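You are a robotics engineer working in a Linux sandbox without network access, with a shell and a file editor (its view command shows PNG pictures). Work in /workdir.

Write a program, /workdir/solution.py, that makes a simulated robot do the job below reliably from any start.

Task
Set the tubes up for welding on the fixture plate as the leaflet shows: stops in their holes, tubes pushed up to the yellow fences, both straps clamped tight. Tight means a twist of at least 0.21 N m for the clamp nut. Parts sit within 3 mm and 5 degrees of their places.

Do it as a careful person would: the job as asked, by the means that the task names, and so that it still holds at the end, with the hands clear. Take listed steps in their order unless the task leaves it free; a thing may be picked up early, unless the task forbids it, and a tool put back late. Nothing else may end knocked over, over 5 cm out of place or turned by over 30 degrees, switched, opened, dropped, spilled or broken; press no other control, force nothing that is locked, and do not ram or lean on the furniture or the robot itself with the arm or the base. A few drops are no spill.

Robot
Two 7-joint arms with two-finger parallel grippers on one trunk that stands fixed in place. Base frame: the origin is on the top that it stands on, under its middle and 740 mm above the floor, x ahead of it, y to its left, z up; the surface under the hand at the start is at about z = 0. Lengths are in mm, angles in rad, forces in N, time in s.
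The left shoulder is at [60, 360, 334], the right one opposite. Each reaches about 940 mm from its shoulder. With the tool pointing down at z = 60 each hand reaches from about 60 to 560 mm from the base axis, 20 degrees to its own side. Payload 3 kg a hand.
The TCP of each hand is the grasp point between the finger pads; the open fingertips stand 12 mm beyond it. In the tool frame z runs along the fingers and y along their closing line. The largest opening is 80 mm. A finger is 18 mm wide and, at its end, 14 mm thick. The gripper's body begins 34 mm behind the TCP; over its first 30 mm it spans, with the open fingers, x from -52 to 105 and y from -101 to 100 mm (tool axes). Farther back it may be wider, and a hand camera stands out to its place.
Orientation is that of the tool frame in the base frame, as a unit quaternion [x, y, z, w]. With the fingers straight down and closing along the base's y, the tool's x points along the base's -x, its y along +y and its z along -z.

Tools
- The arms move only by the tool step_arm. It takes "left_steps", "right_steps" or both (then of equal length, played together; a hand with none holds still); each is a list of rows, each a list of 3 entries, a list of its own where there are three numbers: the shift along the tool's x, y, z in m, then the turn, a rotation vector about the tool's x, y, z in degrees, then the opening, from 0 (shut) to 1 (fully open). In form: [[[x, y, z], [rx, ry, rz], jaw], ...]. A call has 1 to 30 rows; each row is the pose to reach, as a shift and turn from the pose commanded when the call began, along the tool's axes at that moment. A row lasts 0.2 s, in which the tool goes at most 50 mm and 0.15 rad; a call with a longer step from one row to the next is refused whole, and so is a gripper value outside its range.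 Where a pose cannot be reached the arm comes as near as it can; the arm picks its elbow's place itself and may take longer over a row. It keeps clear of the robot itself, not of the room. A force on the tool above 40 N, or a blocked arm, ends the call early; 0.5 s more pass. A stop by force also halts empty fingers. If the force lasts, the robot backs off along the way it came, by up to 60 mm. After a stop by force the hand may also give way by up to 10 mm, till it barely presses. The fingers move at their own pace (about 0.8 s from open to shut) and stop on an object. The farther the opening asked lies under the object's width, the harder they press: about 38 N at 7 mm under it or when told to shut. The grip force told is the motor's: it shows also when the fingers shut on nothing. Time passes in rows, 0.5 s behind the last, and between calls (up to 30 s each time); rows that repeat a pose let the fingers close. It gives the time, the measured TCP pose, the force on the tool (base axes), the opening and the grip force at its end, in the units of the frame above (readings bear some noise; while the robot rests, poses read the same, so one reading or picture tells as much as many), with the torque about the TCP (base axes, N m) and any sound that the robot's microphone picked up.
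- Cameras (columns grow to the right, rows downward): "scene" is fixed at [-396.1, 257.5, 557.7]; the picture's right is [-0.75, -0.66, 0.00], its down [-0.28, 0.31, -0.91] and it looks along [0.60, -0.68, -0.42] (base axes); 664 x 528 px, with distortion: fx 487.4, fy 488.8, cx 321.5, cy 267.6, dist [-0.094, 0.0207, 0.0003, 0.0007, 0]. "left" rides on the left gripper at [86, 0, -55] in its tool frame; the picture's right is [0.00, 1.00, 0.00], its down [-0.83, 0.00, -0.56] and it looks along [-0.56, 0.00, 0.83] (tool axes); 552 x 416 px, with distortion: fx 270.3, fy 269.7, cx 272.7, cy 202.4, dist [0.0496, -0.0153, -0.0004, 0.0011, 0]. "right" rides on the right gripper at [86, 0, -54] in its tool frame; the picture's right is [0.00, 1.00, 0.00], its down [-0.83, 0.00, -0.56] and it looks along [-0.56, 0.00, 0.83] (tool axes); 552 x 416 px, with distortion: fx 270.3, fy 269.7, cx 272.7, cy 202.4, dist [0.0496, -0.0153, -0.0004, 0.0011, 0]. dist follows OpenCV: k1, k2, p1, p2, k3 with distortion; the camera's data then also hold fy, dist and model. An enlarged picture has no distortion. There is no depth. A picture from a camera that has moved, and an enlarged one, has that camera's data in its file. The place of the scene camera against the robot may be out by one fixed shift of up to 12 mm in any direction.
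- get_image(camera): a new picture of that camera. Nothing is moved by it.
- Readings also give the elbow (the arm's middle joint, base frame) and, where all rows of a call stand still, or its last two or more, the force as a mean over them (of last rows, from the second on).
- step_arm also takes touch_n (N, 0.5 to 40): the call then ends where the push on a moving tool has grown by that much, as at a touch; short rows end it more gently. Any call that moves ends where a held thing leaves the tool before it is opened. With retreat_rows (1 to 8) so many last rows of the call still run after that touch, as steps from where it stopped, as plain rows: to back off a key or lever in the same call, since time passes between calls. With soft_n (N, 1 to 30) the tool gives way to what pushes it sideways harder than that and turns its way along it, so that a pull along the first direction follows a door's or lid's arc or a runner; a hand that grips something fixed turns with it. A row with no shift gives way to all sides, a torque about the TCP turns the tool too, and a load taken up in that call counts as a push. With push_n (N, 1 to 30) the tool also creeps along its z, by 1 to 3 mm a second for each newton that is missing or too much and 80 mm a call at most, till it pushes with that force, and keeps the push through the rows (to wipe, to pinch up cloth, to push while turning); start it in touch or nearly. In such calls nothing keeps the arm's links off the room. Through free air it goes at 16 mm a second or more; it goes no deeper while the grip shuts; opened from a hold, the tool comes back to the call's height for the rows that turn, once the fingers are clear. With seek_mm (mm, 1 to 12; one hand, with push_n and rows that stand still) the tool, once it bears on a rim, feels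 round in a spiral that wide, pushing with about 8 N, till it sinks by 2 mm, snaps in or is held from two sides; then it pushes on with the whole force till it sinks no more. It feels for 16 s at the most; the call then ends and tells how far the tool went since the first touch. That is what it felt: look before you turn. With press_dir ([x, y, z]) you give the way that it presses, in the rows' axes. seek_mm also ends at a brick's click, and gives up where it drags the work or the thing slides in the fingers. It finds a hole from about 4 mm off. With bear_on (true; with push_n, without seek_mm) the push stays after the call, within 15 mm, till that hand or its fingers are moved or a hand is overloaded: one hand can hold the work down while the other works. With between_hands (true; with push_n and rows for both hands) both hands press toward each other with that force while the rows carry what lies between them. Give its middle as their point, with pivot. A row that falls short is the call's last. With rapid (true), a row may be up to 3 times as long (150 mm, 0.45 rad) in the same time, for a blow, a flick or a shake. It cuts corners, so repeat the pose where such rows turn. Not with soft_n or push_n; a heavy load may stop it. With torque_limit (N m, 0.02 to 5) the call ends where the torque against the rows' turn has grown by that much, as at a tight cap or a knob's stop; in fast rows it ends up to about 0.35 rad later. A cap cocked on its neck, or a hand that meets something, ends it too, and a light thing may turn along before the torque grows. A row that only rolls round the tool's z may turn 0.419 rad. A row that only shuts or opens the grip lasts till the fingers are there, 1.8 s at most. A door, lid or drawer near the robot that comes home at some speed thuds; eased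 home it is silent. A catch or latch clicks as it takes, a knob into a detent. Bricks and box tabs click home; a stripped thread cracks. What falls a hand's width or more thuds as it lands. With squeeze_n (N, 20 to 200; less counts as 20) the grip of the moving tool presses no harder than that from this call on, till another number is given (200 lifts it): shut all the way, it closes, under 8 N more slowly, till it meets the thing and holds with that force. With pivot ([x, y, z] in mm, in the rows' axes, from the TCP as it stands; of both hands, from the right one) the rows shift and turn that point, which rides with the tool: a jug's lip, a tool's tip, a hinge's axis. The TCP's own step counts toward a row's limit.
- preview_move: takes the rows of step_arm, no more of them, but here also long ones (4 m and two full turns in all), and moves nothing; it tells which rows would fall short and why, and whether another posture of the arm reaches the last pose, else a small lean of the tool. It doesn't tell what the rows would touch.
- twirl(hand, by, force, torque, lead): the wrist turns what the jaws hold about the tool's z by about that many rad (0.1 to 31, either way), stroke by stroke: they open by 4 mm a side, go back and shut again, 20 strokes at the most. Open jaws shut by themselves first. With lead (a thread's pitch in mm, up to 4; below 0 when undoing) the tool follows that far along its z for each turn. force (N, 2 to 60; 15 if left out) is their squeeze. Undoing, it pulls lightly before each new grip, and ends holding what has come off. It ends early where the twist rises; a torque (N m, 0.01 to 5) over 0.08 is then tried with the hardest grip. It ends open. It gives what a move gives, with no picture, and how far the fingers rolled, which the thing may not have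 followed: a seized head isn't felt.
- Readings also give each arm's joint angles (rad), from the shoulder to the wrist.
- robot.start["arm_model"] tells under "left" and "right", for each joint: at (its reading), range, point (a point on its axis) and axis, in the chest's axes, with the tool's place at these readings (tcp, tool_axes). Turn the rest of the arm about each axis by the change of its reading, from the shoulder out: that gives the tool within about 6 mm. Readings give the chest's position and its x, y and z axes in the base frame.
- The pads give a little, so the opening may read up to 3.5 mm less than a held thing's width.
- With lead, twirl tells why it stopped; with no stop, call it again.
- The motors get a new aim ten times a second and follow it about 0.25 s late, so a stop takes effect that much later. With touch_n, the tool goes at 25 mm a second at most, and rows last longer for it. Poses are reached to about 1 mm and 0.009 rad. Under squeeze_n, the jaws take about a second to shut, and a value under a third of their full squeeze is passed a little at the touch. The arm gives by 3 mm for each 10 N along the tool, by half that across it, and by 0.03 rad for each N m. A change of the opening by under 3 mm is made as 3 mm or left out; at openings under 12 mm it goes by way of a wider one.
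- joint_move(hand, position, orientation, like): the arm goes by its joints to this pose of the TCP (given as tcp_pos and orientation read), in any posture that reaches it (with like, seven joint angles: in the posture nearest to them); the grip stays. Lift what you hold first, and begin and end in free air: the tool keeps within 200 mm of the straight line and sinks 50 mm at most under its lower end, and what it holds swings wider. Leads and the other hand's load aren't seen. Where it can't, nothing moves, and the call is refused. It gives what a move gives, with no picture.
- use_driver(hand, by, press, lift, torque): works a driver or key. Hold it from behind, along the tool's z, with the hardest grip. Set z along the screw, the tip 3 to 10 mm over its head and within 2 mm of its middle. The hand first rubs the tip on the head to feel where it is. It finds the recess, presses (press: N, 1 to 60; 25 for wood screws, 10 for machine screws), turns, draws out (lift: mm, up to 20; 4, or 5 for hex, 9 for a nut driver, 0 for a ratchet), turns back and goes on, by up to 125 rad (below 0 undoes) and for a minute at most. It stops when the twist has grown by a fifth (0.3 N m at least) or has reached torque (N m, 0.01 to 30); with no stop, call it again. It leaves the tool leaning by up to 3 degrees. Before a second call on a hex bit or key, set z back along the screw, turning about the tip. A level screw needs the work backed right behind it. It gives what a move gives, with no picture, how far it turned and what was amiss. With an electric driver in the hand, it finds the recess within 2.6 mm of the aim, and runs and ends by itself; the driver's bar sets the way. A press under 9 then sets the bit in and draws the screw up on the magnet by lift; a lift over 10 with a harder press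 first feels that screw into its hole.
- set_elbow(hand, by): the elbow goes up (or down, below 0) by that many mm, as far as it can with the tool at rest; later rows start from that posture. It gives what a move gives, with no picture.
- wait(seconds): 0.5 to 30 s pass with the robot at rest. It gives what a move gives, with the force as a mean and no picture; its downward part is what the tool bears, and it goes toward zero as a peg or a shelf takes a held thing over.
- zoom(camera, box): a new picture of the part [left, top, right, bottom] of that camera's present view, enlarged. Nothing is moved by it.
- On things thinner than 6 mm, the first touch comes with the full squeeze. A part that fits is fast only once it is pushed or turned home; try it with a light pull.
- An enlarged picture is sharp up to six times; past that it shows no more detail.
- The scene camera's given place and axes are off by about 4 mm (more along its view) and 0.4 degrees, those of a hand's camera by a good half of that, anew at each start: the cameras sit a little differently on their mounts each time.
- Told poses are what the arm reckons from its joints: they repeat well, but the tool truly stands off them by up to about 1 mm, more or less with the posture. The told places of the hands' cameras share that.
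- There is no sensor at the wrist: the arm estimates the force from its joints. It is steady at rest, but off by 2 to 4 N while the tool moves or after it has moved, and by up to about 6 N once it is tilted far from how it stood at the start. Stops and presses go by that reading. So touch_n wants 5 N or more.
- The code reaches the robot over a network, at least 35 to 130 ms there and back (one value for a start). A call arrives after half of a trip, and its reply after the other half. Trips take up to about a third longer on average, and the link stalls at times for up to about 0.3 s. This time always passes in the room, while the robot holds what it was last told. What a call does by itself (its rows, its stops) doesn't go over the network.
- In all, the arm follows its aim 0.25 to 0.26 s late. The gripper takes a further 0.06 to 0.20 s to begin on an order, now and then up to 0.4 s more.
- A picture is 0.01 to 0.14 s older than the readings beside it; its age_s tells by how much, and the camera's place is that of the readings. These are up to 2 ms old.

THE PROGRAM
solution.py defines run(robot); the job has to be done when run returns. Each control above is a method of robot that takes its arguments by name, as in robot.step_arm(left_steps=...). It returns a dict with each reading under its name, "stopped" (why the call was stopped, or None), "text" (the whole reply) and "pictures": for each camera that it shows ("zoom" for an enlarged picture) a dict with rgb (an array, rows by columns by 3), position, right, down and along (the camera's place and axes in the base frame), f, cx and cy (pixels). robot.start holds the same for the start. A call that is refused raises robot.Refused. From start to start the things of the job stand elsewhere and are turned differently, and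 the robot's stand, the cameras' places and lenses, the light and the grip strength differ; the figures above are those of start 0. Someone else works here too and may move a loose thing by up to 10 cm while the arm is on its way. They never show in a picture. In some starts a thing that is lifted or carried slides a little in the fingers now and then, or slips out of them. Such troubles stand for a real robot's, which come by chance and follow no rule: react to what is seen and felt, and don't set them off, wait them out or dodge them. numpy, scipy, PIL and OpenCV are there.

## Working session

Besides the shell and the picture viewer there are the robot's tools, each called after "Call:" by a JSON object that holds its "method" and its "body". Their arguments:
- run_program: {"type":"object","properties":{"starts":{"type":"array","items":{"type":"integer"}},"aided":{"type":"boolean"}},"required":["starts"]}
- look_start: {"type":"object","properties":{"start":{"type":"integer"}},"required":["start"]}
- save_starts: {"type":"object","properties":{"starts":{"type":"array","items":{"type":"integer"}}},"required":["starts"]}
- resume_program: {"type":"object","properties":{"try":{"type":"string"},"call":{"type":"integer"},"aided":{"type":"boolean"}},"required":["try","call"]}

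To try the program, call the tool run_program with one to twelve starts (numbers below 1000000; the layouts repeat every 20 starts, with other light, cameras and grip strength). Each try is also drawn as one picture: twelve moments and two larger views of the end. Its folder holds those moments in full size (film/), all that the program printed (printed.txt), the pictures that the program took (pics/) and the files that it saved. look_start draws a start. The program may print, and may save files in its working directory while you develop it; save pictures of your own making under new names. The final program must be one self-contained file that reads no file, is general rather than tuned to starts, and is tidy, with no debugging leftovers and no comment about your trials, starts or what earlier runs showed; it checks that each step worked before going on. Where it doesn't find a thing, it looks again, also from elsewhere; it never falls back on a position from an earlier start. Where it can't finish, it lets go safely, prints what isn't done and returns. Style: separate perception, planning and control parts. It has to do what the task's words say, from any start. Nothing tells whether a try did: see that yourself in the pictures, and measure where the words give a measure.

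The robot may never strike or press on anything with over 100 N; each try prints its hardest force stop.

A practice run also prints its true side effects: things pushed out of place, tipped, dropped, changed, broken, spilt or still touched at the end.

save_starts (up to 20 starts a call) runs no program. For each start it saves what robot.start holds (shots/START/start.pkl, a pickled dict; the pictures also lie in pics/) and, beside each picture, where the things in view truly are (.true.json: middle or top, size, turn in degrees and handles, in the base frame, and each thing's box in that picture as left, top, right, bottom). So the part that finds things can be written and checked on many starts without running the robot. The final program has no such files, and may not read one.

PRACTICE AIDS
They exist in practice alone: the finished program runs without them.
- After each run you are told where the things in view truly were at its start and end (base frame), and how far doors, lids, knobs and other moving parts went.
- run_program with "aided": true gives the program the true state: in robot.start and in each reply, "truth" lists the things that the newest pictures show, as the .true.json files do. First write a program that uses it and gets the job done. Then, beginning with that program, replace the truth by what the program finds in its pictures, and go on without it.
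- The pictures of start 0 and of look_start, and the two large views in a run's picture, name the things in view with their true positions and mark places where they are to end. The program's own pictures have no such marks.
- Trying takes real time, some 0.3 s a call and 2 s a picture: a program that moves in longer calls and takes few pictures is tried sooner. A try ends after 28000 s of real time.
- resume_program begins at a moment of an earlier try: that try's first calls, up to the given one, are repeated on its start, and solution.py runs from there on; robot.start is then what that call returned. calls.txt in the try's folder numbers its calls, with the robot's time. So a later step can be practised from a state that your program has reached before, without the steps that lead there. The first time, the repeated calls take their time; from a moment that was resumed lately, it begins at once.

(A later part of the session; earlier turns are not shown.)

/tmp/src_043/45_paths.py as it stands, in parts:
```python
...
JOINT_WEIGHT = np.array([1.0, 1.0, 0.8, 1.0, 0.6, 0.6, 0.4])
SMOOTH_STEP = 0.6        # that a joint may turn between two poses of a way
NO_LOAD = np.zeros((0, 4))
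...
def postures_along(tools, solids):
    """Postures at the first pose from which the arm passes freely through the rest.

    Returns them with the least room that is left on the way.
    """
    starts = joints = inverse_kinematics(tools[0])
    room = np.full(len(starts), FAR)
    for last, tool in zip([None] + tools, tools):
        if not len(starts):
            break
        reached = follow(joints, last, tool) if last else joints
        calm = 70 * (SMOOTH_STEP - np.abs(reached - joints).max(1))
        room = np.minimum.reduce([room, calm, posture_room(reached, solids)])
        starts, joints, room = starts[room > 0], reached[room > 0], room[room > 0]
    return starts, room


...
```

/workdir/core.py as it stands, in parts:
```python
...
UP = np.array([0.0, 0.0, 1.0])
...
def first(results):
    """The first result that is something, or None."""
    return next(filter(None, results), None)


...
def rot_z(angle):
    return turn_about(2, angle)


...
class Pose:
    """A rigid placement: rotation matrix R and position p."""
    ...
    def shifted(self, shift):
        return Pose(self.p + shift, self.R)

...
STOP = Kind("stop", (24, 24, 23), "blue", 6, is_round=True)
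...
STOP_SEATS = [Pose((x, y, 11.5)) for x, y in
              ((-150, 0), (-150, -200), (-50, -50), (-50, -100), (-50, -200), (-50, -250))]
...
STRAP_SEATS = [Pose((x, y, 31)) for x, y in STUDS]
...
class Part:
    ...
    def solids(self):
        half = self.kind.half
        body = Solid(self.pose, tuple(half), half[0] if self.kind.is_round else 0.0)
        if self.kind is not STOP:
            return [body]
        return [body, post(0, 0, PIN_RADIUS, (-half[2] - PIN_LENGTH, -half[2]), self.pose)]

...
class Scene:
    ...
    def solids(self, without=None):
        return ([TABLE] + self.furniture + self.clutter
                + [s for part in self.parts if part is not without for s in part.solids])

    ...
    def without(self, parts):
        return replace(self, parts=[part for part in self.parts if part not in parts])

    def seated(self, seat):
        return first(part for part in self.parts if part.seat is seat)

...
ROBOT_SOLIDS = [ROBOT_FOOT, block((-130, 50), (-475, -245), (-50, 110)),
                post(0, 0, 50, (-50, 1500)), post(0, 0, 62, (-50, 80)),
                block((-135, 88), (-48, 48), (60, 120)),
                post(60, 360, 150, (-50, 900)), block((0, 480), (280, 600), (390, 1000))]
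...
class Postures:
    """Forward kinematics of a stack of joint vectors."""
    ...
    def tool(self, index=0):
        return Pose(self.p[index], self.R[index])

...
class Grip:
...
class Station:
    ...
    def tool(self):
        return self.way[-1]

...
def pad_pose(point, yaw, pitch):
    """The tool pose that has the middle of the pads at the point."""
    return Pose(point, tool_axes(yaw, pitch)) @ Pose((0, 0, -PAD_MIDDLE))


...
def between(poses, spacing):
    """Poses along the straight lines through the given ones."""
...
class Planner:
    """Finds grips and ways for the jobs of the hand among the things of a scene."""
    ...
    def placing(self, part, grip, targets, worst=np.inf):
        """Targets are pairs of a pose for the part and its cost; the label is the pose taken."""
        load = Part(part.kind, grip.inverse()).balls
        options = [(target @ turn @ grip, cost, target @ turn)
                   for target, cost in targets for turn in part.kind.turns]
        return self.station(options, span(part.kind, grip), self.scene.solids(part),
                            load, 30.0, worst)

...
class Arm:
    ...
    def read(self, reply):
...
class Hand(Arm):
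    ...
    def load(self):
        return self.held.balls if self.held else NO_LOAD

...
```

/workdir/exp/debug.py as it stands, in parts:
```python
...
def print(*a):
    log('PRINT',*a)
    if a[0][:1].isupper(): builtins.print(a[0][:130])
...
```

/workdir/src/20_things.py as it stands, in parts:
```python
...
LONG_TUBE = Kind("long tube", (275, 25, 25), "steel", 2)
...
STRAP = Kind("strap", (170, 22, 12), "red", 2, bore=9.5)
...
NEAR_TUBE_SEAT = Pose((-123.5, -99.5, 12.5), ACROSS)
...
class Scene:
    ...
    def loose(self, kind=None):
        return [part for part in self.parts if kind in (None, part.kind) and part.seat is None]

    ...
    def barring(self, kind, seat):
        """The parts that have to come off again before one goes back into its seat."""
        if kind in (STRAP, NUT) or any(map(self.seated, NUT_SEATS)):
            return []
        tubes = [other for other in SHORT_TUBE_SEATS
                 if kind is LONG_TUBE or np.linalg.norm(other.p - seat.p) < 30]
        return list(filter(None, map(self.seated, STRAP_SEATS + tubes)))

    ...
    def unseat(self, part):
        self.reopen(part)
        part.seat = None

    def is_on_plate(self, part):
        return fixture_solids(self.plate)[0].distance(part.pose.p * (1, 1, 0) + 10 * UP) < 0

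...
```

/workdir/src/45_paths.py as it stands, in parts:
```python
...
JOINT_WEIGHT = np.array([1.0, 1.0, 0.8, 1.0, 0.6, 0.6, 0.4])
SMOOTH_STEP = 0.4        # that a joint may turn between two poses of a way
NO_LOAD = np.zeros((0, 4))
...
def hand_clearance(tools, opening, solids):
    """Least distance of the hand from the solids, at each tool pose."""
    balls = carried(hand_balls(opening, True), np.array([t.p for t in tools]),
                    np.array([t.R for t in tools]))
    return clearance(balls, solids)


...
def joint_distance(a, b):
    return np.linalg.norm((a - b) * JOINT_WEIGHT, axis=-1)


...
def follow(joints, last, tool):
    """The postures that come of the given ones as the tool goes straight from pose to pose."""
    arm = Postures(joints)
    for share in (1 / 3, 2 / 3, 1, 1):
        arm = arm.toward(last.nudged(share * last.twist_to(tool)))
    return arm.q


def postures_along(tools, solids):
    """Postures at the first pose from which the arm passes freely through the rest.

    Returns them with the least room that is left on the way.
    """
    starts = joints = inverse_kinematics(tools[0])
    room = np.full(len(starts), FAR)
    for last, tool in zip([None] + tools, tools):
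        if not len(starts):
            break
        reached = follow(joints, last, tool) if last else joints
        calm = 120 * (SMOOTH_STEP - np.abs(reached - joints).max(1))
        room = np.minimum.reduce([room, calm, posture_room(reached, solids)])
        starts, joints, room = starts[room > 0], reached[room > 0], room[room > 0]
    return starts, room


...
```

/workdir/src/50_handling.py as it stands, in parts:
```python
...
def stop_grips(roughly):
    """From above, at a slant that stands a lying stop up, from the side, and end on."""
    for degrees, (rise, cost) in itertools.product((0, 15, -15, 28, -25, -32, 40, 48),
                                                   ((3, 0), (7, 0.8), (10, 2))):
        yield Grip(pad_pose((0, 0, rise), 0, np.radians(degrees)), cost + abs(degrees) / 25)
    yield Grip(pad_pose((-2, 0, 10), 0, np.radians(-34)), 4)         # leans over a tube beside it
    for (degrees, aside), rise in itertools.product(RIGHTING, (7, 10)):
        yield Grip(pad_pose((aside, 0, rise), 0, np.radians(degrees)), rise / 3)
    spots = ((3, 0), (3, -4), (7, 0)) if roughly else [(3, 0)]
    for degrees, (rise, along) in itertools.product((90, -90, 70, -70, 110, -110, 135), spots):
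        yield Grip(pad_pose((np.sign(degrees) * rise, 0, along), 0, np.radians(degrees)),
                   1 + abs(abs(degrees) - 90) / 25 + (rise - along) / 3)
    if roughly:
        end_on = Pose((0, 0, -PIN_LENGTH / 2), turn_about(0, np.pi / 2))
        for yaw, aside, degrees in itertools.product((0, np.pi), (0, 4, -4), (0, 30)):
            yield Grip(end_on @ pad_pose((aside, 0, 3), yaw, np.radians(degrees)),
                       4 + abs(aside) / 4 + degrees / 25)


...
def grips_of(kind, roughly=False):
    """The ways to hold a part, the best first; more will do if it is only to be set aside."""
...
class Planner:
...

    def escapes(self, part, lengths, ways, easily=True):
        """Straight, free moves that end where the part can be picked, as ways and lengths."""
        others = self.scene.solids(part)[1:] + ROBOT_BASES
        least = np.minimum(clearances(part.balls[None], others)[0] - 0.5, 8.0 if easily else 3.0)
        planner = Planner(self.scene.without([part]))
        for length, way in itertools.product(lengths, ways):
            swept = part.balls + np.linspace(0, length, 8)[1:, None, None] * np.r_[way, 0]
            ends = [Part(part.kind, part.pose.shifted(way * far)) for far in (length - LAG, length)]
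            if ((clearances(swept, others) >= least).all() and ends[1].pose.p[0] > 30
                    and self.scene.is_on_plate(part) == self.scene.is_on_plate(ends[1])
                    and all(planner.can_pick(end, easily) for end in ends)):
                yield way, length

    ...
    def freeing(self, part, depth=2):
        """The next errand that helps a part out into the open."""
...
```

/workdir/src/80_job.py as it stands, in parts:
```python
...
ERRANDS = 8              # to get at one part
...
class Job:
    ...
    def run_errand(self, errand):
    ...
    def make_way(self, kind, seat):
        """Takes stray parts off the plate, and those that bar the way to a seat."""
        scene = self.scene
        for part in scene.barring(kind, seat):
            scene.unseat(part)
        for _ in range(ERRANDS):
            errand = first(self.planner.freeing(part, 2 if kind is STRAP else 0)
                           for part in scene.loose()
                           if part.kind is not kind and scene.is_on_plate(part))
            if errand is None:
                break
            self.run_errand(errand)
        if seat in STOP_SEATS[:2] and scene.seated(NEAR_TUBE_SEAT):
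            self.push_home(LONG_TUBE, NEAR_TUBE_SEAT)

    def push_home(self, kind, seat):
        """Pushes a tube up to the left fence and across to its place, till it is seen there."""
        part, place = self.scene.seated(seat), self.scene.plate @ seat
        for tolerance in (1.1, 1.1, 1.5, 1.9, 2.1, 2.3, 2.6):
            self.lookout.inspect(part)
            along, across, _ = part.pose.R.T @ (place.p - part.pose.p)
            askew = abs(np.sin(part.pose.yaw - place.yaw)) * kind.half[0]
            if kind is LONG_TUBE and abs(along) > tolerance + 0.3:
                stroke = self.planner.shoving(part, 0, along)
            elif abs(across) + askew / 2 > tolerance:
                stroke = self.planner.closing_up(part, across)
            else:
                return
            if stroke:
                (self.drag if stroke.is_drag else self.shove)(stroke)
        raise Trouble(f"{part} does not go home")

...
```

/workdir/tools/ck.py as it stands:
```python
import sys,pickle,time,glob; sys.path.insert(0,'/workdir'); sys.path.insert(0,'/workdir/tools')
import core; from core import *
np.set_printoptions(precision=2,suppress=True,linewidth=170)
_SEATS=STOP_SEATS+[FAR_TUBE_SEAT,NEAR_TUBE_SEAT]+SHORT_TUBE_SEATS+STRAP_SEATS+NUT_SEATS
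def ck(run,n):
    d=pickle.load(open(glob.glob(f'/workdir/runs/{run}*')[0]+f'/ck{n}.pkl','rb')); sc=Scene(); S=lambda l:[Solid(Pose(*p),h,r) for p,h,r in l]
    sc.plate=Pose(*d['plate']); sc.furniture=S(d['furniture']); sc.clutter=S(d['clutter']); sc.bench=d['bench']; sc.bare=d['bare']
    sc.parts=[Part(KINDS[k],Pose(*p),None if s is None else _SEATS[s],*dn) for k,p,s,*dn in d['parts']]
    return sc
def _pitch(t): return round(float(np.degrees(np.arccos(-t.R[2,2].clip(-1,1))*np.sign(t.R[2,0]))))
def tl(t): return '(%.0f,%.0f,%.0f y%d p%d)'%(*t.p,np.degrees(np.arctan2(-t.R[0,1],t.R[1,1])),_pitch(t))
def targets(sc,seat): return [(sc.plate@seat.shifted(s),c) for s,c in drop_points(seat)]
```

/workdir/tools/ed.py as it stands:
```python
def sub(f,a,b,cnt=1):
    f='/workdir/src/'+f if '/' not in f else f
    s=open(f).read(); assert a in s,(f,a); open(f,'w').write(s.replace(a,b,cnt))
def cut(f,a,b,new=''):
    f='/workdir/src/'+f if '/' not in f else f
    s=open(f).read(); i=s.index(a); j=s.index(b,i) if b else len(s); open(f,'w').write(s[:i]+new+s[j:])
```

```bash
cd /workdir && export OMP_NUM_THREADS=1 && cat > /tmp/f.py <<'EOF'
exec(open('tools/ck.py').read())
import glob
for run in ('041_start138',):
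  n=len(glob.glob(f'runs/{run}/ck*.pkl'))
  for k in range(n,0,-1):
      sc=ck(run,k)
      if not any(map(sc.seated,STRAP_SEATS)): break
  for seat in STOP_SEATS[:2]:
    s=sc.without([sc.seated(seat)]); P=Planner(s); out=[]
    G=[('x%d/%d/%d'%(a,d,r),Grip(pad_pose((a,0,r),0,np.radians(d)),4)) for a in (-4,-2,0,2,4,6) for d in (26,30,34,38,44,50) for r in (7,10)]
    for nm,g in G:
        st=P.placing(Part(STOP,Pose()),g.tool,targets(s,seat))
        if st: out.append('%s:%.1f %s'%(nm,st.cost,tl(st.tool)))
    print(run,sc.plate.p.round(),seat.p[1],out)
EOF
python3 /tmp/f.py
```

```text
041_start138 [ 315. -265.   20.] 0.0 []
041_start138 [ 315. -265.   20.] -200.0 []
```

```bash
cd /workdir && export OMP_NUM_THREADS=1 && cat > /tmp/f.py <<'EOF'
exec(open('tools/ck.py').read())
sc=ck('041_start138',15)
print([str(p) for p in sc.parts if p.seat])
for seat in STOP_SEATS[:2]:
    s=sc.without([sc.seated(seat)]); R=[]
    for a in (-6,-4,-2,0,2,4,6):
      for d in range(-40,66,5):
        for yaw in range(0,360,15):
          t=sc.plate@seat@Pose(R=rot_z(np.radians(yaw)))@pad_pose((a,0,10),0,np.radians(d))
          r1=hand_clearance([t],30.,s.solids())[0]; r2=hand_clearance([t],30.,ROBOT_SOLIDS)[0]
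          R.append((min(r1-1.2,r2),a,d,yaw,r1,r2,t))
    R.sort(key=lambda r:-r[0])
    for r in R[:8]: print(seat.p[1],np.round(r[:6],1),len(postures_along([r[6]],s.solids())[0]))
EOF
python3 /tmp/f.py
```

```text
['the stop at (165, -265)', 'the stop at (165, -465)', 'the stop at (265, -315)', 'the stop at (265, -365)', 'the stop at (265, -465)', 'the stop at (265, -515)', 'the long tube at (340, -365)', 'the long tube at (190, -365)', 'the short tube at (265, -239)', 'the short tube at (266, -339)', 'the short tube at (266, -489)']
0.0 [ -1.1  -2.  -25.  180.    0.1   0.3] 21
0.0 [ -1.4   0.  -30.  180.   -0.2   2. ] 7
0.0 [ -1.4  -2.  -30.  180.   -0.2   4. ] 7
0.0 [ -1.7   0.  -25.  180.    0.6  -1.7] 21
0.0 [ -2.4   4.  -25.  195.   -0.9  -2.4] 14
0.0 [ -2.4   4.  -40.  180.   -1.2   1.9] 4
0.0 [ -2.4   2.  -30.  180.   -1.2  -0. ] 9
0.0 [ -2.7   2.  -35.  180.   -1.5   3.6] 0
-200.0 [ 2.2 -4.  35.   0.   3.9  2.2] 2
-200.0 [ 1.6 -2.  35.   0.   2.8  4.2] 2
-200.0 [ 0.9 -6.  40.   0.   2.1  3.8] 8
-200.0 [ 0.9 -4.  40.   0.   2.1  5.8] 8
-200.0 [ 0.9 -2.  40.   0.   2.1  7.8] 8
-200.0 [  0.9   6.  -15.  165.    2.1   3.9] 26
-200.0 [  0.7   6.  -20.  165.    1.9   8.4] 21
-200.0 [ 0.6 -2.  30.   0.   3.   0.6] 6
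```

```bash
cd /workdir && export OMP_NUM_THREADS=1 && cat > /tmp/e.py <<'EOF'
exec(open('tools/ed.py').read())
sub('src/50_handling.py','''    yield Grip(pad_pose((-2, 0, 10), 0, np.radians(-34)), 4)         # leans over a tube beside it
''','')
sub('src/50_handling.py','''    def escapes(self''','''    def can_seat(self, kind, seat):
        return any(self.placing(Part(kind, seat), grip.tool, [(self.scene.plate @ seat, 0.0)])
                   for grip in grips_of(kind))

    def escapes(self''')
sub('src/20_things.py','STRAP_SEATS + tubes)))','STRAP_SEATS + tubes + [seat])))')
cut('src/80_job.py','''        scene = self.scene
        for part in scene.barring(kind, seat):''','''
    def push_home(''','''        scene = self.scene
        barring = scene.barring(kind, seat)
        if seat in STOP_SEATS[:2] and scene.seated(NEAR_TUBE_SEAT):
            self.push_home(LONG_TUBE, NEAR_TUBE_SEAT)
            if not self.planner.can_seat(kind, seat):
                barring = scene.barring(LONG_TUBE, NEAR_TUBE_SEAT)
        for part in barring:
            scene.unseat(part)
        for _ in range(ERRANDS):
            errand = first(self.planner.freeing(part, 2 * (kind is STRAP or part.kind is LONG_TUBE))
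                           for part in sorted(scene.loose(), key=lambda p: p.kind is LONG_TUBE)
                           if part.kind is not kind and scene.is_on_plate(part))
            if errand is None:
                break
            self.run_errand(errand)
''')
EOF
python3 /tmp/e.py; ./build.sh exp/debug.py; python3 tools/lint.py; sed -n '/def make_way/,/def push_home/p' src/80_job.py; cat tools/resume.py; (for L in 18 3 19 16 1; do timeout 280 python3 tools/mock.py $L 2>&1 | tail -1 | cut -c1-400; done > /tmp/m1.txt &  for L in 0 2 4 9 10 14 15; do timeout 280 python3 tools/mock.py $L 2>&1 | tail -1| cut -c1-260; done > /tmp/m2.txt; wait); cat /tmp/m1.txt /tmp/m2.txt
```

```text
0 long lines; max 0
    def make_way(self, kind, seat):
        """Takes stray parts off the plate, and those that bar the way to a seat."""
        scene = self.scene
        barring = scene.barring(kind, seat)
        if seat in STOP_SEATS[:2] and scene.seated(NEAR_TUBE_SEAT):
            self.push_home(LONG_TUBE, NEAR_TUBE_SEAT)
            if not self.planner.can_seat(kind, seat):
                barring = scene.barring(LONG_TUBE, NEAR_TUBE_SEAT)
        for part in barring:
            scene.unseat(part)
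        for _ in range(ERRANDS):
            errand = first(self.planner.freeing(part, 2 * (kind is STRAP or part.kind is LONG_TUBE))
                           for part in sorted(scene.loose(), key=lambda p: p.kind is LONG_TUBE)
                           if part.kind is not kind and scene.is_on_plate(part))
            if errand is None:
                break
            self.run_errand(errand)

    def push_home(self, kind, seat):
# usage: resume.py RUN_startS CK [extras] -> builds solution.py that resumes at a checkpoint; prints the call number
import sys,glob,pickle,base64,subprocess
d=glob.glob('/workdir/runs/%s*'%sys.argv[1])[0]; raw=open(d+'/ck%s.pkl'%sys.argv[2],'rb').read(); clock=pickle.loads(raw)['clock']
open('/tmp/ck.py','w').write('\nCHECKPOINT=%r\n'%base64.b64encode(raw))
subprocess.run(['./build.sh','/tmp/ck.py','exp/debug.py']+sys.argv[3:],cwd='/workdir')
L=[l.split() for l in open(d+'/calls.txt') if l[0].isdigit()]
print(d.split('/')[-1],'call',[l for l in L if float(l[1])<=clock+0.051 and l[3] not in('get_image','zoom','preview_move')][-1])
18 OK 54s stL p-15>p0 c7; aside:stop; stL p54>p-36 c4; shove o0 (220,-635,39 y180 p0) c1.6; shove o0 (255,-246,41 y-90 p-15) c3.7; shove o0 (262,-490,48 y-90 p55) c5.7; shove o0 (236,-246,41 y-90 p-15) c1.5; shove o0 (228,-482,41 y-90 p15) c1.6; drag:short 37; drag:strap 80; strokes26
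3 OK 56s aside:stop; rake the stop at (169, -373) by [ -0. -78.   0.] (276,-340,113 y0 p-5) c3.4; aside:long ; rake the stop at (81, -465) by [78.  0.  0.] (73,-583,122 y-78 p-10) c10.2; aside:long ; shove o66 (292,-294,46 y180 p0) c5.2; aside:strap; drag:short 120; Planning anew: the hand has no room to roll.
19 OK 31s rake the stop at (137, -435) by [  -0. -128.    0.] (261,-425,113 y-12 p-5) c9.9; aside:long ; stL p0>p0 c3; aside:stop; stL p50>p-40 c3; shove o66 (287,-464,39 y180 p0) c2.3; aside:strap; drag:short 65
16 OK 34s shove o66 (287,-264,39 y0 p0) c2.6; aside:strap; drag:short 37
1 OK 33s stL p0>p0 c5; aside:stop; stL p50>p-40 c3; shove o0 (305,-246,39 y89 p0) c2.3; shove o0 (311,-490,39 y-90 p0) c2.2; shove o0 (281,-246,39 y180 p0) c1.4; shove o0 (278,-482,39 y89 p0) c0.7; strokes26
0 OK 30s shove o66 (287,-464,39 y180 p0) c2.3; aside:strap; drag:short 24
2 OK 37s shove o0 (305,-246,39 y89 p0) c2.3; shove o0 (311,-490,39 y-90 p0) c2.2; shove o0 (281,-246,39 y180 p0) c1.4; shove o0 (278,-482,39 y89 p0) c0.7; drag:strap 100; strokes26
4 OK 30s shove o66 (287,-564,39 y0 p0) c1.3; drag:short 120; drag:strap 80
9 OK 25s shove o66 (287,-464,39 y180 p0) c2.3
10 OK 42s stL p-15>p-15 c7; aside:stop; stL p50>p-40 c3; shove o0 (305,-246,39 y89 p0) c2.3; shove o0 (311,-490,39 y-90 p0) c2.2; shove o0 (281,-246,39 y180 p0) c1.4; shove o0 (278,-482,39 y89 p0) c0.7; aside:strap; drag:short 24; strokes26
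14 OK 23s shove o66 (287,-464,39 y180 p0) c2.3; drag:short 64
15 OK 39s stL p0>p0 c3; aside:stop; stL p-34>p56 c5; shove o0 (305,-246,39 y89 p0) c2.3; shove o0 (311,-490,39 y-90 p0) c2.2; shove o0 (281,-246,39 y180 p0) c1.4; shove o0 (278,-482,39 y89 p0) c0.7; drag:short 49; aside:strap; drag:short 50; strokes26
```

```bash
cd /workdir && export OMP_NUM_THREADS=1 && cat > /tmp/e.py <<'EOF'
exec(open('tools/ed.py').read())
sub('src/45_paths.py','SMOOTH_STEP = 0.4 ','SMOOTH_STEP = 0.6 ')
sub('src/45_paths.py','calm = 120 *','calm = 70 *')
EOF
python3 /tmp/e.py; ./build.sh exp/debug.py; cat > /tmp/f.py <<'EOF'
exec(open('tools/ck.py').read())
import pickle
for n in (20,21,22):
    d=pickle.load(open(f'/workdir/runs/043_start158/v{n:03d}.pkl','rb')); q0=np.array(d['q'])
    t=Pose((265.38,-365.64,92.5),Postures(q0).tool().R); tools=between([t,t.shifted(-55*UP)],30)
    J,room=postures_along(tools,ROBOT_SOLIDS); k=joint_distance(J,q0).argmin(); q=J[k]; print(q0,q,room[k],len(J))
    for a,b in zip(tools,tools[1:]): q=follow(q,a,b)[0]; print('   ',q,Postures(q).p-b.p)
EOF
python3 /tmp/f.py
```

```text
[ 1.79 -0.3  -1.54  2.91  2.23 -0.39 -1.23] [ 1.81 -0.28 -1.57  2.89  2.27 -0.37 -1.29] 6.80567054626708 6
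    [ 2.24 -0.23 -1.95  2.93  2.08 -0.25 -1.03] [[0.01 0.01 0.01]]
    [ 2.09 -0.4  -1.78  2.98  1.78 -0.36 -0.7 ] [[ 0.75 14.6  22.48]]
[ 1.86 -0.24 -1.63  2.87  2.37 -0.35 -2.96] [ 1.82 -0.27 -1.58  2.89  2.3  -0.37 -2.89] 11.52577177280724 6
    [ 2.26 -0.23 -1.97  2.92  2.1  -0.25 -2.62] [[0.01 0.01 0.01]]
    [ 2.05 -0.46 -1.74  2.9   2.08 -0.41 -2.59] [[-8.13 32.02 32.86]]
[ 1.83 -0.28 -1.58  2.89  2.28 -0.37  0.56] [ 1.83 -0.27 -1.59  2.88  2.31 -0.37  0.51] 11.529947186942996 5
    [ 2.27 -0.23 -1.98  2.92  2.1  -0.25  0.78] [[0.01 0.01 0.01]]
    [ 2.01 -0.48 -1.72  2.89  2.12 -0.43  0.77] [[-7.04 34.89 37.23]]
```

```bash
cd /workdir && export OMP_NUM_THREADS=1 && cat > /tmp/e.py <<'EOF'
exec(open('tools/ed.py').read())
sub('src/45_paths.py','''        starts, joints, room = starts[room > 0], reached[room > 0], room[room > 0]
''','''        follows = (room > 0) & (np.linalg.norm(Postures(reached).p - tool.p, axis=1) < 2)
        starts, joints, room = starts[follows], reached[follows], room[follows]
''')
EOF
python3 /tmp/e.py; ./build.sh exp/debug.py; (for L in 18 3 19 16 1; do timeout 280 python3 tools/mock.py $L 2>&1 | tail -1 | cut -c1-400; done > /tmp/m1.txt &  for L in 0 2 4 9 10 14 15; do timeout 280 python3 tools/mock.py $L 2>&1 | tail -1| cut -c1-200; done > /tmp/m2.txt; wait); cat /tmp/m1.txt /tmp/m2.txt; python3 tools/resume.py 043_start158 16
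```

```text
18 OK 42s stL p0>p0 c7; aside:stop; stL p54>p-36 c4; shove o0 (219,-630,39 y-90 p0) c0.9; shove o0 (255,-246,41 y-90 p-15) c3.7; shove o0 (262,-490,39 y-90 p0) c3.0; shove o0 (236,-246,41 y-90 p-15) c1.5; shove o0 (228,-482,41 y-90 p15) c1.6; drag:short 37; drag:strap 80
3 OK 52s aside:stop; rake the stop at (169, -373) by [ -0. -78.   0.] (276,-340,113 y0 p-5) c3.4; aside:long ; rake the stop at (81, -465) by [78.  0.  0.] (73,-583,122 y-78 p-10) c10.2; aside:long ; shove o66 (295,-334,39 y180 p0) c3.3; aside:strap; drag:short 120; Planning anew: the hand has no room to roll.
19 OK 30s rake the stop at (137, -435) by [  -0. -128.    0.] (261,-425,113 y-12 p-5) c9.9; aside:long ; stL p0>p0 c3; aside:stop; stL p50>p-40 c3; shove o66 (287,-464,39 y0 p0) c1.6; aside:strap; drag:short 65
16 OK 34s shove o66 (287,-264,39 y180 p0) c1.7; aside:strap; drag:short 37
1 OK 30s stL p0>p0 c5; aside:stop; stL p50>p-40 c3; shove o0 (270,-600,39 y90 p0) c0.5; shove o66 (295,-384,39 y180 p0) c3.2; strokes26
0 OK 25s shove o66 (287,-464,39 y0 p0) c1.6; aside:strap; drag:short 24
2 OK 27s shove o0 (270,-600,39 y90 p0) c0.5; shove o66 (295,-384,39 y180 p0) c3.2; drag:strap 100; strokes26
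4 OK 27s shove o66 (287,-564,39 y0 p0) c1.3; drag:short 120; drag:strap 80
9 OK 24s shove o66 (287,-464,39 y0 p0) c1.6
10 OK 35s stL p-15>p-15 c7; aside:stop; stL p50>p-40 c3; shove o0 (270,-600,39 y90 p0) c0.5; shove o66 (295,-384,39 y180 p0) c3.2; aside:strap; drag:short 24; strokes26
14 OK 25s shove o66 (287,-464,39 y0 p0) c1.6; drag:short 64
15 OK 36s stL p0>p0 c3; aside:stop; stL p-34>p56 c5; shove o0 (270,-600,39 y90 p0) c0.5; shove o66 (295,-384,39 y180 p0) c3.2; drag:short 49; aside:strap; drag:short 50; strokes26
043_start158 call ['752', '1455.6', 's', 'joint_move']
```

Call:
{"method": "resume_program", "body": {"try": "043_start158", "call": 753}}

```text
start 158: the program ran to its end; ended at 2578 s after 643 calls; force stops 0; side effects: none; picture: runs/044_start158/film.png
truly, at the start (base frame, mm): long tube middle [374.0, 4.0, 13.0], turned 1.0 degrees; long tube middle [294.0, -54.0, 13.0], turned 0.0 degrees; short tube middle [237.0, -153.0, 13.0], turned -157.0 degrees; short tube middle [423.0, -328.0, 13.0], turned -109.0 degrees; short tube middle [352.0, -716.0, 13.0], turned -1.0 degrees; round stop middle [411.0, -512.0, 17.0], turned -92.0 degrees; round stop middle [345.0, -581.0, 12.0], turned -1.0 degrees; round stop middle [400.0, -557.0, 17.0], turned 22.0 degrees; round stop middle [369.0, -656.0, 17.0], turned -157.0 degrees; round stop middle [296.0, -595.0, 17.0], turned -54.0 degrees; clamp strap middle [443.0, -603.0, 6.0], turned 91.0 degrees; clamp strap middle [430.0, -761.0, 6.0], turned -89.0 degrees; clamp nut middle [438.0, -177.0, 6.0], turned 94.0 degrees; clamp nut middle [438.0, -438.0, 6.0], turned -103.0 degrees; welding leaflet middle [580.0, -356.0, 133.0], turned -93.0 degrees; rubber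 glide middle [436.0, 94.0, 6.0], turned -90.0 degrees
truly, at the end (base frame, mm): long tube middle [451.0, -671.0, 13.0], turned -180.0 degrees; long tube middle [451.0, -23.0, 13.0], turned -180.0 degrees; short tube middle [264.0, -244.0, 33.0], turned 1.0 degrees; short tube middle [211.0, -120.0, 13.0], turned -180.0 degrees; round stop middle [265.0, -515.0, 26.0], turned -60.0 degrees; round stop middle [165.0, -265.0, 26.0], turned -138.0 degrees; round stop middle [265.0, -465.0, 26.0], turned 161.0 degrees; round stop middle [265.0, -365.0, 26.0], turned -80.0 degrees; round stop middle [265.0, -315.0, 26.0], turned 35.0 degrees; clamp strap middle [443.0, -603.0, 6.0], turned 91.0 degrees; clamp strap middle [430.0, -761.0, 6.0], turned -89.0 degrees; clamp nut middle [438.0, -177.0, 6.0], turned 94.0 degrees; clamp nut middle [438.0, -438.0, 6.0], turned -103.0 degrees; knurled foot middle [281.0, 94.0, 24.0], turned -90.0 degrees; knurled foot middle [209.0, 94.0, 24.0], turned -90.0 degrees; knurled foot middle [281.0, 166.0, 24.0], turned -90.0 degrees
Looking again: the long tube at (191, -365) is not to be seen where it was put.
Looking again: the long tube does not go down into its place.
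Looking again: the stop is not in the fingers.
Looking again: the stop does not go down into its place.
Looking again: the long tube does not go down into its place.
Looking again: the long tube does not go down into its place.
Looking again: the long tube does not go down into its place.
Looking again: the long tube does not go down into its place.
Looking again: the long tube does not go down into its place.
Looking again: the long tube does not go down into its place.
The job is not finished: the attempts with the long tube have run out.
Not done: put in (long tube), push home (long tube), put in (long tube), push back (long tube), put in (short tube), put in (short
```

```bash
cd /workdir && grep -v "  shift\|swing" runs/044_start158/log.txt | cut -c1-190 | head -150
```

```text
1455 == put_in stop [-150.  -200.    11.5] ck1
1457   settle v1 long tube m 0.32 s 1.00 d [26.11 -5.88  0.  ] at [ 216.86 -371.1    32.5 ] e 1.00
1457 PRINT Looking again: the long tube at (191, -365) is not to be seen where it was put.
1484   review v7 False sh(-1.7,-3.4,0.6) sh(0.0,0.6,0.2) sh(-1.1,-0.2,0.1)
1484 stock v7 13s [0, 2, 0, 2, 2] plate [ 315.38 -265.64   20.  ] clutter []
1484 == put_in long tube [ 25.5 -99.5  12.5] ck2
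1484 freeing the short tube at (265, -244) NoneType None 1s
1484 freeing the short tube at (266, -340) Transfer the short tube at (266, -340) 0s
1484 pick the short tube at (266, -340) cost 1.4 1.7 0.3 (290,-340,40.0 y179 p0) -> (188,-120,20.0 y0 p0) open 41.0 41.0
1509   settle v8 short tube m 1.00 s 1.00 d [-0.35 -0.83 -0.  ] at [ 265.98 -340.78   32.5 ] e 1.00
1514   descend gap 0.1 off [-0.01  0.31] cmd [-0.78  0.19 -0.22] deg 0.46 F [ 0.5 -0.5  0.5] 
1517   picked w 25.1 F [ 0.6  0.6 -3. ]
1526   held v9 m 1.00 s 0.34 d [-0.03  0.2  -0.97] deg [ 0.03  0.01 -0.05] e 1.00
1531   descend gap 1.0 off [-0.3  -0.34] cmd [-0.6   0.54  0.13] deg 0.08 F [-0.5 -0.5  0.2] 
1535 freeing the short tube at (265, -244) NoneType None 1s
1535 freeing the short tube at (265, -491) Transfer the short tube at (265, -491) 1s
1535 pick the short tube at (265, -491) cost 1.4 2.1 0.3 (289,-491,40.0 y-179 p0) -> (68,-648,20.0 y90 p0) open 41.0 41.0
1540   settle v10 short tube m 1.00 s 1.00 d [-0.94 -0.61  0.  ] at [ 264.07 -491.34   32.5 ] e 1.00
1545   descend gap 0.1 off [ 0.4  -0.15] cmd [-0.11  0.54  0.38] deg 0.27 F [-0.4 -1.2 -0.2] 
1548   picked w 25.4 F [ 1.2 -0.9 -2.8]
1567   held v11 m 1.00 s 0.17 d [ 0.05 -0.18 -8.29] deg [-0.02 -2.81 -0.03] e 1.00
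1572   play False [  67.4  -648.94   16.85] want [  67.04 -648.04   12.37] F [ 0.2 -0.6 -1.1] in row 4 : changed by as much as was asked
1573   play True [  67.2  -648.65   15.16] want [  67.04 -648.04   12.37] F [0.2 0.7 4. ] 
1573   descend gap 2.1 off [-0.03  0.15] cmd [-0.18  0.76 -0.64] deg 0.36 F [0.2 0.7 4. ] 
1576 freeing the short tube at (265, -244) NoneType None 1s
1576 pick the long tube at (376, 7) cost 0.0 1.1 2.2 (376,7,20.0 y179 p0) -> (320,-374,40.0 y89 p0) open 31.0 31.0
1588   settle v12 long tube m 0.99 s 0.78 d [-0.57 -0.83 -0.  ] at [374.98   6.1   12.5 ] e 1.00
1593   descend gap 0.1 off [0.25 0.07] cmd [0.05 0.42 0.41] deg 0.34 F [-0.1  0.3 -1. ] 
1596   picked w 25.4 F [ 0.7 -0.5 -4. ]
1608   held v13 m 0.82 s 0.33 d [-0.    0.23 -0.29] deg [0.03 0.44 0.04] e 0.60
1611   play False [ 319.86 -374.67   53.8 ] want [ 319.65 -374.59   48.8 ] F [ 0.6 -0.4 -3.9] in row 12 : changed by as much as was asked
1612   play False [ 320.06 -374.47   53.8 ] want [ 319.65 -374.59   48.8 ] F [ 0.4 -0.3 -4.4] in row 3 : changed by as much as was asked
1612   descend gap 14.0 off [0.41 0.12] cmd [ 0.41  0.12 13.99] deg 0.41 F [ 0.4 -0.3 -4.4] in row 3 : changed by as much as was asked
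1621   held v14 m 0.97 s 0.31 d [-0.    0.36 -0.9 ] deg [ 0.05 -0.74  0.35] e 0.60
1625   play False [ 319.86 -373.77   53.7 ] want [ 319.16 -374.06   47.9 ] F [ 0.7 -0.3 -3.5] in row 12 : changed by as much as was asked
1626   play False [ 319.86 -373.67   53.6 ] want [ 319.16 -374.06   47.9 ] F [ 0.1 -0.7 -3.6] in row 3 : changed by as much as was asked
1626   descend gap 14.7 off [0.7  0.39] cmd [ 0.7   0.39 14.69] deg 0.37 F [ 0.1 -0.7 -3.6] in row 3 : changed by as much as was asked
1626 PRINT Looking again: the long tube does not go down into its place.
1646   held v15 m 0.97 s 0.38 d [-0.03 -0.32  3.71] deg [-0.07  5.42 -0.38] e 0.60
1651   descend gap 1.0 off [0.33 0.23] cmd [0.27 0.47 0.46] deg 0.26 F [ 1.8  0.2 -0.3] 
1676   review v21 False sh(-1.9,-3.7,0.7)
1676 stock v21 13s [2, 2, 2, 2, 2] plate [ 315.38 -265.64   20.  ] clutter []
1676 == put_in stop [ -50.  -200.    11.5] ck3
1676 freeing the stop at (266, -436) Transfer the stop at (266, -436) 2s
1676 pick the stop at (266, -436) cost 2.0 0.8 0.6 (266,-436,38.0 y-90 p0) -> (548,-0,18.0 y-45 p0) open 40.0 40.0
1700   settle v22 stop m 0.98 s 0.92 d [ 0.1   0.99 -0.  ] at [ 266.13 -434.7    32.  ] e 0.60
1705   descend gap 0.1 off [ 0.29 -0.19] cmd [-0.18 -0.01 -0.13] deg 0.13 F [-0.2  0.  -0.4] 
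1708   picked w 22.4 F [ 1.6 -0.4 -2.6]
1710 PRINT Looking again: the stop is not in the fingers.
1754   review v28 True sh(-1.6,-3.6,1.0)
1754 stock v28 25s [2, 2, 2, 2, 2] plate [ 315.38 -265.64   20.  ] clutter [[-79.0, -645.0, 62.0]]
1754 == put_in stop [ -50.  -200.    11.5] ck4
1754 pick the stop at (366, -369) cost 1.3 0.3 0.2 (369,-374,58.6 y-58 p58) -> (266,-467,37.0 y104 p-32) open 40.0 40.0
1784   settle v29 stop m 0.96 s 1.00 d [ 0.76  0.45 -0.  ] at [ 366.59 -368.45   57.  ] e 0.60
1789   descend gap 0.2 off [-0.32  0.16] cmd [-0.18  0.34 -0.07] deg 0.53 F [ 0.2 -2.5  0.2] 
1792   picked w 22.4 F [-0.9 -2.5 -1.1]
1797   held v30 m 0.52 s 0.60 d [ 0.45 -0.01  0.91] deg [ 0.   -0.04 -0.  ] e 0.60
1802   play False [ 264.96 -467.54   49.29] want [ 264.99 -467.53   38.16] F [ 0.4 -2.3 -1.3] in row 5 : changed by as much as was asked
1802   descend gap 11.5 off [-0.61 -0.01] cmd [-0.61 -0.01 11.51] deg 0.37 F [ 0.4 -2.3 -1.3] in row 5 : changed by as much as was asked
1805   play False [ 265.56 -468.64   49.19] want [ 265.18 -467.42   38.36] F [-1.1 -2.7 -0.2] in row 5 : changed by as much as was asked
1805   descend gap 11.4 off [-0.01 -1.11] cmd [-0.01 -1.11 11.42] deg 0.37 F [-1.1 -2.7 -0.2] in row 5 : changed by as much as was asked
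1807   play False [ 266.76 -467.54   49.09] want [ 266.89 -468.43   38.16] F [-1.  -2.9 -0.6] in row 5 : changed by as much as was asked
1807   descend gap 11.3 off [ 0.29 -0.01] cmd [ 0.29 -0.01 11.31] deg 0.27 F [-1.  -2.9 -0.6] in row 5 : changed by as much as was asked
1810   play False [ 264.96 -467.74   48.99] want [ 265.23 -467.27   37.97] F [-0.9 -3.1 -0.3] in row 5 : changed by as much as was asked
1810   descend gap 11.2 off [ 0.12 -0.74] cmd [ 0.12 -0.74 11.21] deg 0.22 F [-0.9 -3.1 -0.3] in row 5 : changed by as much as was asked
1813   play False [ 266.16 -468.65   48.89] want [ 265.75 -468.84   37.36] F [-1.2 -2.4 -0.9] in row 5 : changed by as much as was asked
1813   descend gap 11.1 off [ 0.31 -0.26] cmd [ 0.31 -0.26 11.12] deg 0.21 F [-1.2 -2.4 -0.9] in row 5 : changed by as much as was asked
1815   play False [ 265.96 -466.14   48.79] want [ 266.34 -466.72   37.86] F [-1.2 -2.9 -0.4] in row 5 : changed by as much as was asked
1815   descend gap 11.0 off [0.11 0.53] cmd [ 0.11  0.53 11.01] deg 0.35 F [-1.2 -2.9 -0.4] in row 5 : changed by as much as was asked
1818   play False [ 264.36 -468.84   48.69] want [ 264.33 -468.28   37.46] F [ 0.5 -1.8 -0.8] in row 4 : changed by as much as was asked
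1818   descend gap 10.9 off [-0.49 -0.78] cmd [-0.49 -0.78 10.91] deg 0.21 F [ 0.5 -1.8 -0.8] in row 4 : changed by as much as was asked
1820   held v31 m 0.55 s 0.60 d [-0.19 -0.06 -0.04] deg [ 0.   -0.03 -0.  ] e 0.60
1825   play False [ 265.86 -467.94   48.89] want [ 265.73 -467.7    37.9 ] F [ 0.8 -1.1 -1. ] in row 5 : changed by as much as was asked
1825   descend gap 11.2 off [ 0.22 -0.28] cmd [ 0.22 -0.28 11.25] deg 0.44 F [ 0.8 -1.1 -1. ] in row 5 : changed by as much as was asked
1828   play False [ 265.76 -467.74   48.59] want [ 265.53 -467.5    37.9 ] F [ 0.5 -0.8 -0.3] in row 5 : changed by as much as was asked
1828   descend gap 10.9 off [ 0.12 -0.08] cmd [ 0.12 -0.08 10.95] deg 0.07 F [ 0.5 -0.8 -0.3] in row 5 : changed by as much as was asked
1830   play False [ 266.66 -467.35   48.69] want [ 266.93 -468.4    37.7 ] F [-0.9 -1.  -0.5] in row 5 : changed by as much as was asked
1830   descend gap 11.0 off [0.12 0.32] cmd [ 0.12  0.32 11.05] deg 0.09 F [-0.9 -1.  -0.5] in row 5 : changed by as much as was asked
1833   play False [ 263.76 -467.24   48.59] want [ 264.47 -466.84   37.7 ] F [-0.9 -2.4  0.1] in row 5 : changed by as much as was asked
1833   descend gap 10.9 off [-1.15 -0.1 ] cmd [-1.15 -0.1  10.95] deg 0.09 F [-0.9 -2.4  0.1] in row 5 : changed by as much as was asked
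1835   play False [ 266.76 -468.55   48.49] want [ 265.68 -468.11   38.  ] F [-0.5 -0.9 -0.3] in row 5 : changed by as much as was asked
1835   descend gap 10.8 off [ 0.84 -0.02] cmd [ 0.84 -0.02 10.85] deg 0.56 F [-0.5 -0.9 -0.3] in row 5 : changed by as much as was asked
1838   play False [ 265.26 -466.14   48.39] want [ 266.38 -466.99   37.9 ] F [ 0.1 -1.2  0.9] in row 5 : changed by as much as was asked
1838   descend gap 10.7 off [-0.66  0.67] cmd [-0.66  0.67 10.75] deg 0.17 F [ 0.1 -1.2  0.9] in row 5 : changed by as much as was asked
1840   play False [ 265.16 -468.44   48.19] want [ 264.37 -468.16   37.39] F [ 0.6 -1.8  1.1] in row 5 : changed by as much as was asked
1840   descend gap 10.5 off [ 0.25 -0.25] cmd [ 0.25 -0.25 10.55] deg 0.17 F [ 0.6 -1.8  1.1] in row 5 : changed by as much as was asked
1840 PRINT Looking again: the stop does not go down into its place.
1852   held v32 m 0.43 s 0.58 d [-0.38 -0.01 -0.35] deg [-0.   -0.01  0.  ] e 0.60
1856   descend gap 0.6 off [-0.2   0.01] cmd [ 0.11 -0.01  0.35] deg 0.16 F [-0.2  0.7  0. ] 
1882   review v38 True sh(-1.9,-4.1,0.5)
1882 stock v38 11s [2, 2, 2, 2, 2] plate [ 315.38 -265.64   20.  ] clutter []
1882 == put_in stop [ -50.  -200.    11.5] ck5
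1882 pick the stop at (552, -1) cost 0.0 0.6 0.4 (552,-1,29.0 y149 p0) -> (265,-466,37.5 y-60 p0) open 40.0 40.0
1901   settle v39 stop m 0.94 s 1.00 d [-0.34  0.17 -0.  ] at [551.98  -0.91  23.  ] e 0.60
1906   descend gap 0.0 off [0.46 0.13] cmd [0.24 0.47 0.28] deg 0.34 F [ 1.3 -2.1  1.3] 
1909   picked w 22.7 F [ 0.  -0.6 -1.4]
1919   held v40 m 1.00 s 0.56 d [-0.14  0.01 -0.12] deg [-0.01 -0.   -0.  ] e 0.60
1925   descend gap 0.4 off [-0.39 -0.41] cmd [-0.2   0.29  0.38] deg 0.28 F [ 0.2 -0.6 -1.6] 
1928 == put_in stop [ -50.  -250.    11.5] ck6
1928 freeing the stop at (246, -572) Transfer the stop at (246, -572) 5s
1928 pick the stop at (246, -572) cost 2.0 2.3 0.6 (246,-572,18.0 y-108 p0) -> (548,-0,18.0 y-45 p0) open 48.0 40.0
1936   settle v41 stop m 0.98 s 0.94 d [ 0.01  0.77 -0.  ] at [ 246.16 -571.68   12.  ] e 0.60
1941   descend gap 0.5 off [-0.34 -0.21] cmd [-0.06  0.01  0.07] deg 0.41 F [ 1.2  0.8 -0.6] 
1944   picked w 28.1 F [ 0.9  1.2 -1.1]
1956   held v42 m 0.96 s 0.52 d [0.2  0.17 1.36] deg [ 0.   -0.03 -0.02] e 0.60
1961   descend gap -0.3 off [-0.11 -0.1 ] cmd [-0.28  0.2  -0.29] deg 0.09 F [-0.6 -1.4 -0.7] 
1964 pick the stop at (548, -0) cost 2.3 0.9 0.0 (541,7,18.8 y134 p54) -> (263,-522,40.9 y74 p-36) open 40.0 40.0
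1969   settle v43 stop m 1.00 s 1.00 d [-0.75  0.2   0.  ] at [547.13   0.1   12.  ] e 0.60
1974   descend gap -0.0 off [ 0.16 -0.29] cmd [ 0.14 -0.31 -0.26] deg 0.12 F [ 1.9  1.7 -1.2] 
1977   picked w 22.4 F [ 1.8  0.4 -0.4]
1982   held v44 m 0.92 s 0.69 d [-0.07 -0.01  0.  ] deg [ 0.03 -0.03 -0.02] e 0.60
1987   descend gap 0.0 off [-0.28  0.5 ] cmd [-0.23  0.28 -0.01] deg 0.23 F [-1.4  0.7  1.5] 
1990 == put_in long tube [ 25.5 -99.5  12.5] ck7
1990 freeing the short tube at (264, -244) NoneType None 1s
1990 pick the long tube at (323, -35) cost 0.0 0.2 2.2 (323,-35,20.0 y169 p0) -> (320,-374,40.0 y89 p0) open 41.0 31.0
1996   settle v45 long tube m 0.99 s 0.78 d [-1.62 -0.42 -0.  ] at [321.38 -35.35  12.5 ] e 1.00
2001   descend gap 0.0 off [-0.34 -0.43] cmd [-0.16 -0.07 -0.23] deg 0.17 F [0.6 0.6 0.5] 
2004   picked w 25.4 F [ 1.9 -0.3 -3.5]
2014   held v46 m 0.88 s 0.31 d [-0.   -0.48  0.7 ] deg [-0.07  0.53 -0.15] e 0.60
2017   play False [ 319.06 -373.66   57.1 ] want [ 319.18 -373.81   49.72] F [-0.5  0.1 -2.8] in row 11 : changed by as much as was asked
2019   play False [ 319.46 -373.76   57.1 ] want [ 319.18 -373.81   49.72] F [-0.3  0.6 -2.5] in row 3 : changed by as much as was asked
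2019   descend gap 16.4 off [0.28 0.05] cmd [ 0.28  0.05 16.37] deg 0.24 F [-0.3  0.6 -2.5] in row 3 : changed by as much as was asked
2021   held v47 m 0.88 s 0.31 d [ 0.   -0.22  0.65] deg [-0.03 -0.3  -0.11] e 0.60
2024   play False [ 319.26 -373.46   57.2 ] want [ 319.02 -373.98   50.37] F [ 0.9 -0.7 -3.3] in row 12 : changed by as much as was asked
2026   play False [ 319.46 -373.36   57.2 ] want [ 319.02 -373.98   50.37] F [ 0.7 -0.4 -2.7] in row 3 : changed by as much as was asked
2026   descend gap 15.8 off [0.44 0.62] cmd [ 0.44  0.62 15.83] deg 0.41 F [ 0.7 -0.4 -2.7] in row 3 : changed by as much as was asked
2026 PRINT Looking again: the long tube does not go down into its place.
2037   held v48 m 1.00 s 0.32 d [0.01 0.63 2.23] deg [ 0.08 -6.21  0.02] e 0.60
2042   descend gap 1.5 off [ 0.32 -0.34] cmd [ 0.18 -0.36  0.27] deg 0.32 F [ 0.2 -0.4 -1.8] 
2074   review v54 True sh(-2.2,-3.3,0.6)
2074 stock v54 10s [0, 2, 2, 2, 2] plate [ 315.38 -265.64   20.  ] clutter []
2074 == put_in long tube [ 25.5 -99.5  12.5] ck8
2074 freeing the short tube at (264, -243) NoneType None 1s
2074 pick the long tube at (379, -24) cost 0.0 0.3 2.2 (379,-24,20.0 y0 p0) -> (320,-374,40.0 y89 p0) open 41.0 31.0
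2091   settle v55 long tube m 1.00 s 0.78 d [ 2.39 -0.26  0.  ] at [381.37 -24.57  12.5 ] e 1.00
2096   descend gap -0.2 off [0.18 0.28] cmd [ 0.03 -0.08  0.07] deg 0.29 F [ 0.4 -0.3 -0.6] 
2099   picked w 25.4 F [ 0.6 -0.3 -2.7]
2108   held v56 m 0.75 s 0.31 d [ 0.   -0.2  -0.37] deg [-0.03  0.37  0.24] e 0.60
2112   play False [ 319.26 -373.46   53.6 ] want [ 319.52 -374.06   48.46] F [ 1.4  0.1 -3.9] in row 12 : changed by as much as was asked
2113   play False [ 319.46 -373.26   53.6 ] want [ 319.52 -374.06   48.46] F [ 1.5  0.9 -4.1] in row 3 : changed by as much as was asked
2113   descend gap 14.1 off [-0.06  0.8 ] cmd [-0.06  0.8  14.14] deg 0.30 F [ 1.5  0.9 -4.1] in row 3 : changed by as much as was asked
2115   held v57 m 0.84 s 0.31 d [-0.   -0.48 -0.56] deg [-0.06 -0.2  -0.15] e 0.60
2119   play False [ 318.86 -373.76   53.3 ] want [ 319.02 -374.05   47.89] F [ 0.1  0.  -2.8] in row 12 : changed by as much as was asked
2120   play False [ 318.96 -373.66   53.2 ] want [ 319.02 -374.05   47.89] F [ 0.1  0.4 -3.3] in row 3 : changed by as much as was asked
2120   descend gap 14.3 off [-0.06  0.38] cmd [-0.06  0.38 14.31] deg 0.23 F [ 0.1  0.4 -3.3] in row 3 : changed by as much as was asked
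2120 PRINT Looking again: the long tube does not go down into its place.
2131   held v58 m 1.00 s 0.29 d [-0.01  1.2   0.31] deg [ 0.16 -5.73  0.19] e 0.60
2136   descend gap 0.6 off [0.6 0.2] cmd [ 0.21  0.2  -0.26] deg 0.20 F [ 0.6  0.5 -0.5] 
2161   review v64 True sh(-1.9,-3.7,0.6)
2161 stock v64 11s [0, 2, 2, 2, 2] plate [ 315.38 -265.64   20.  ] clutter []
```

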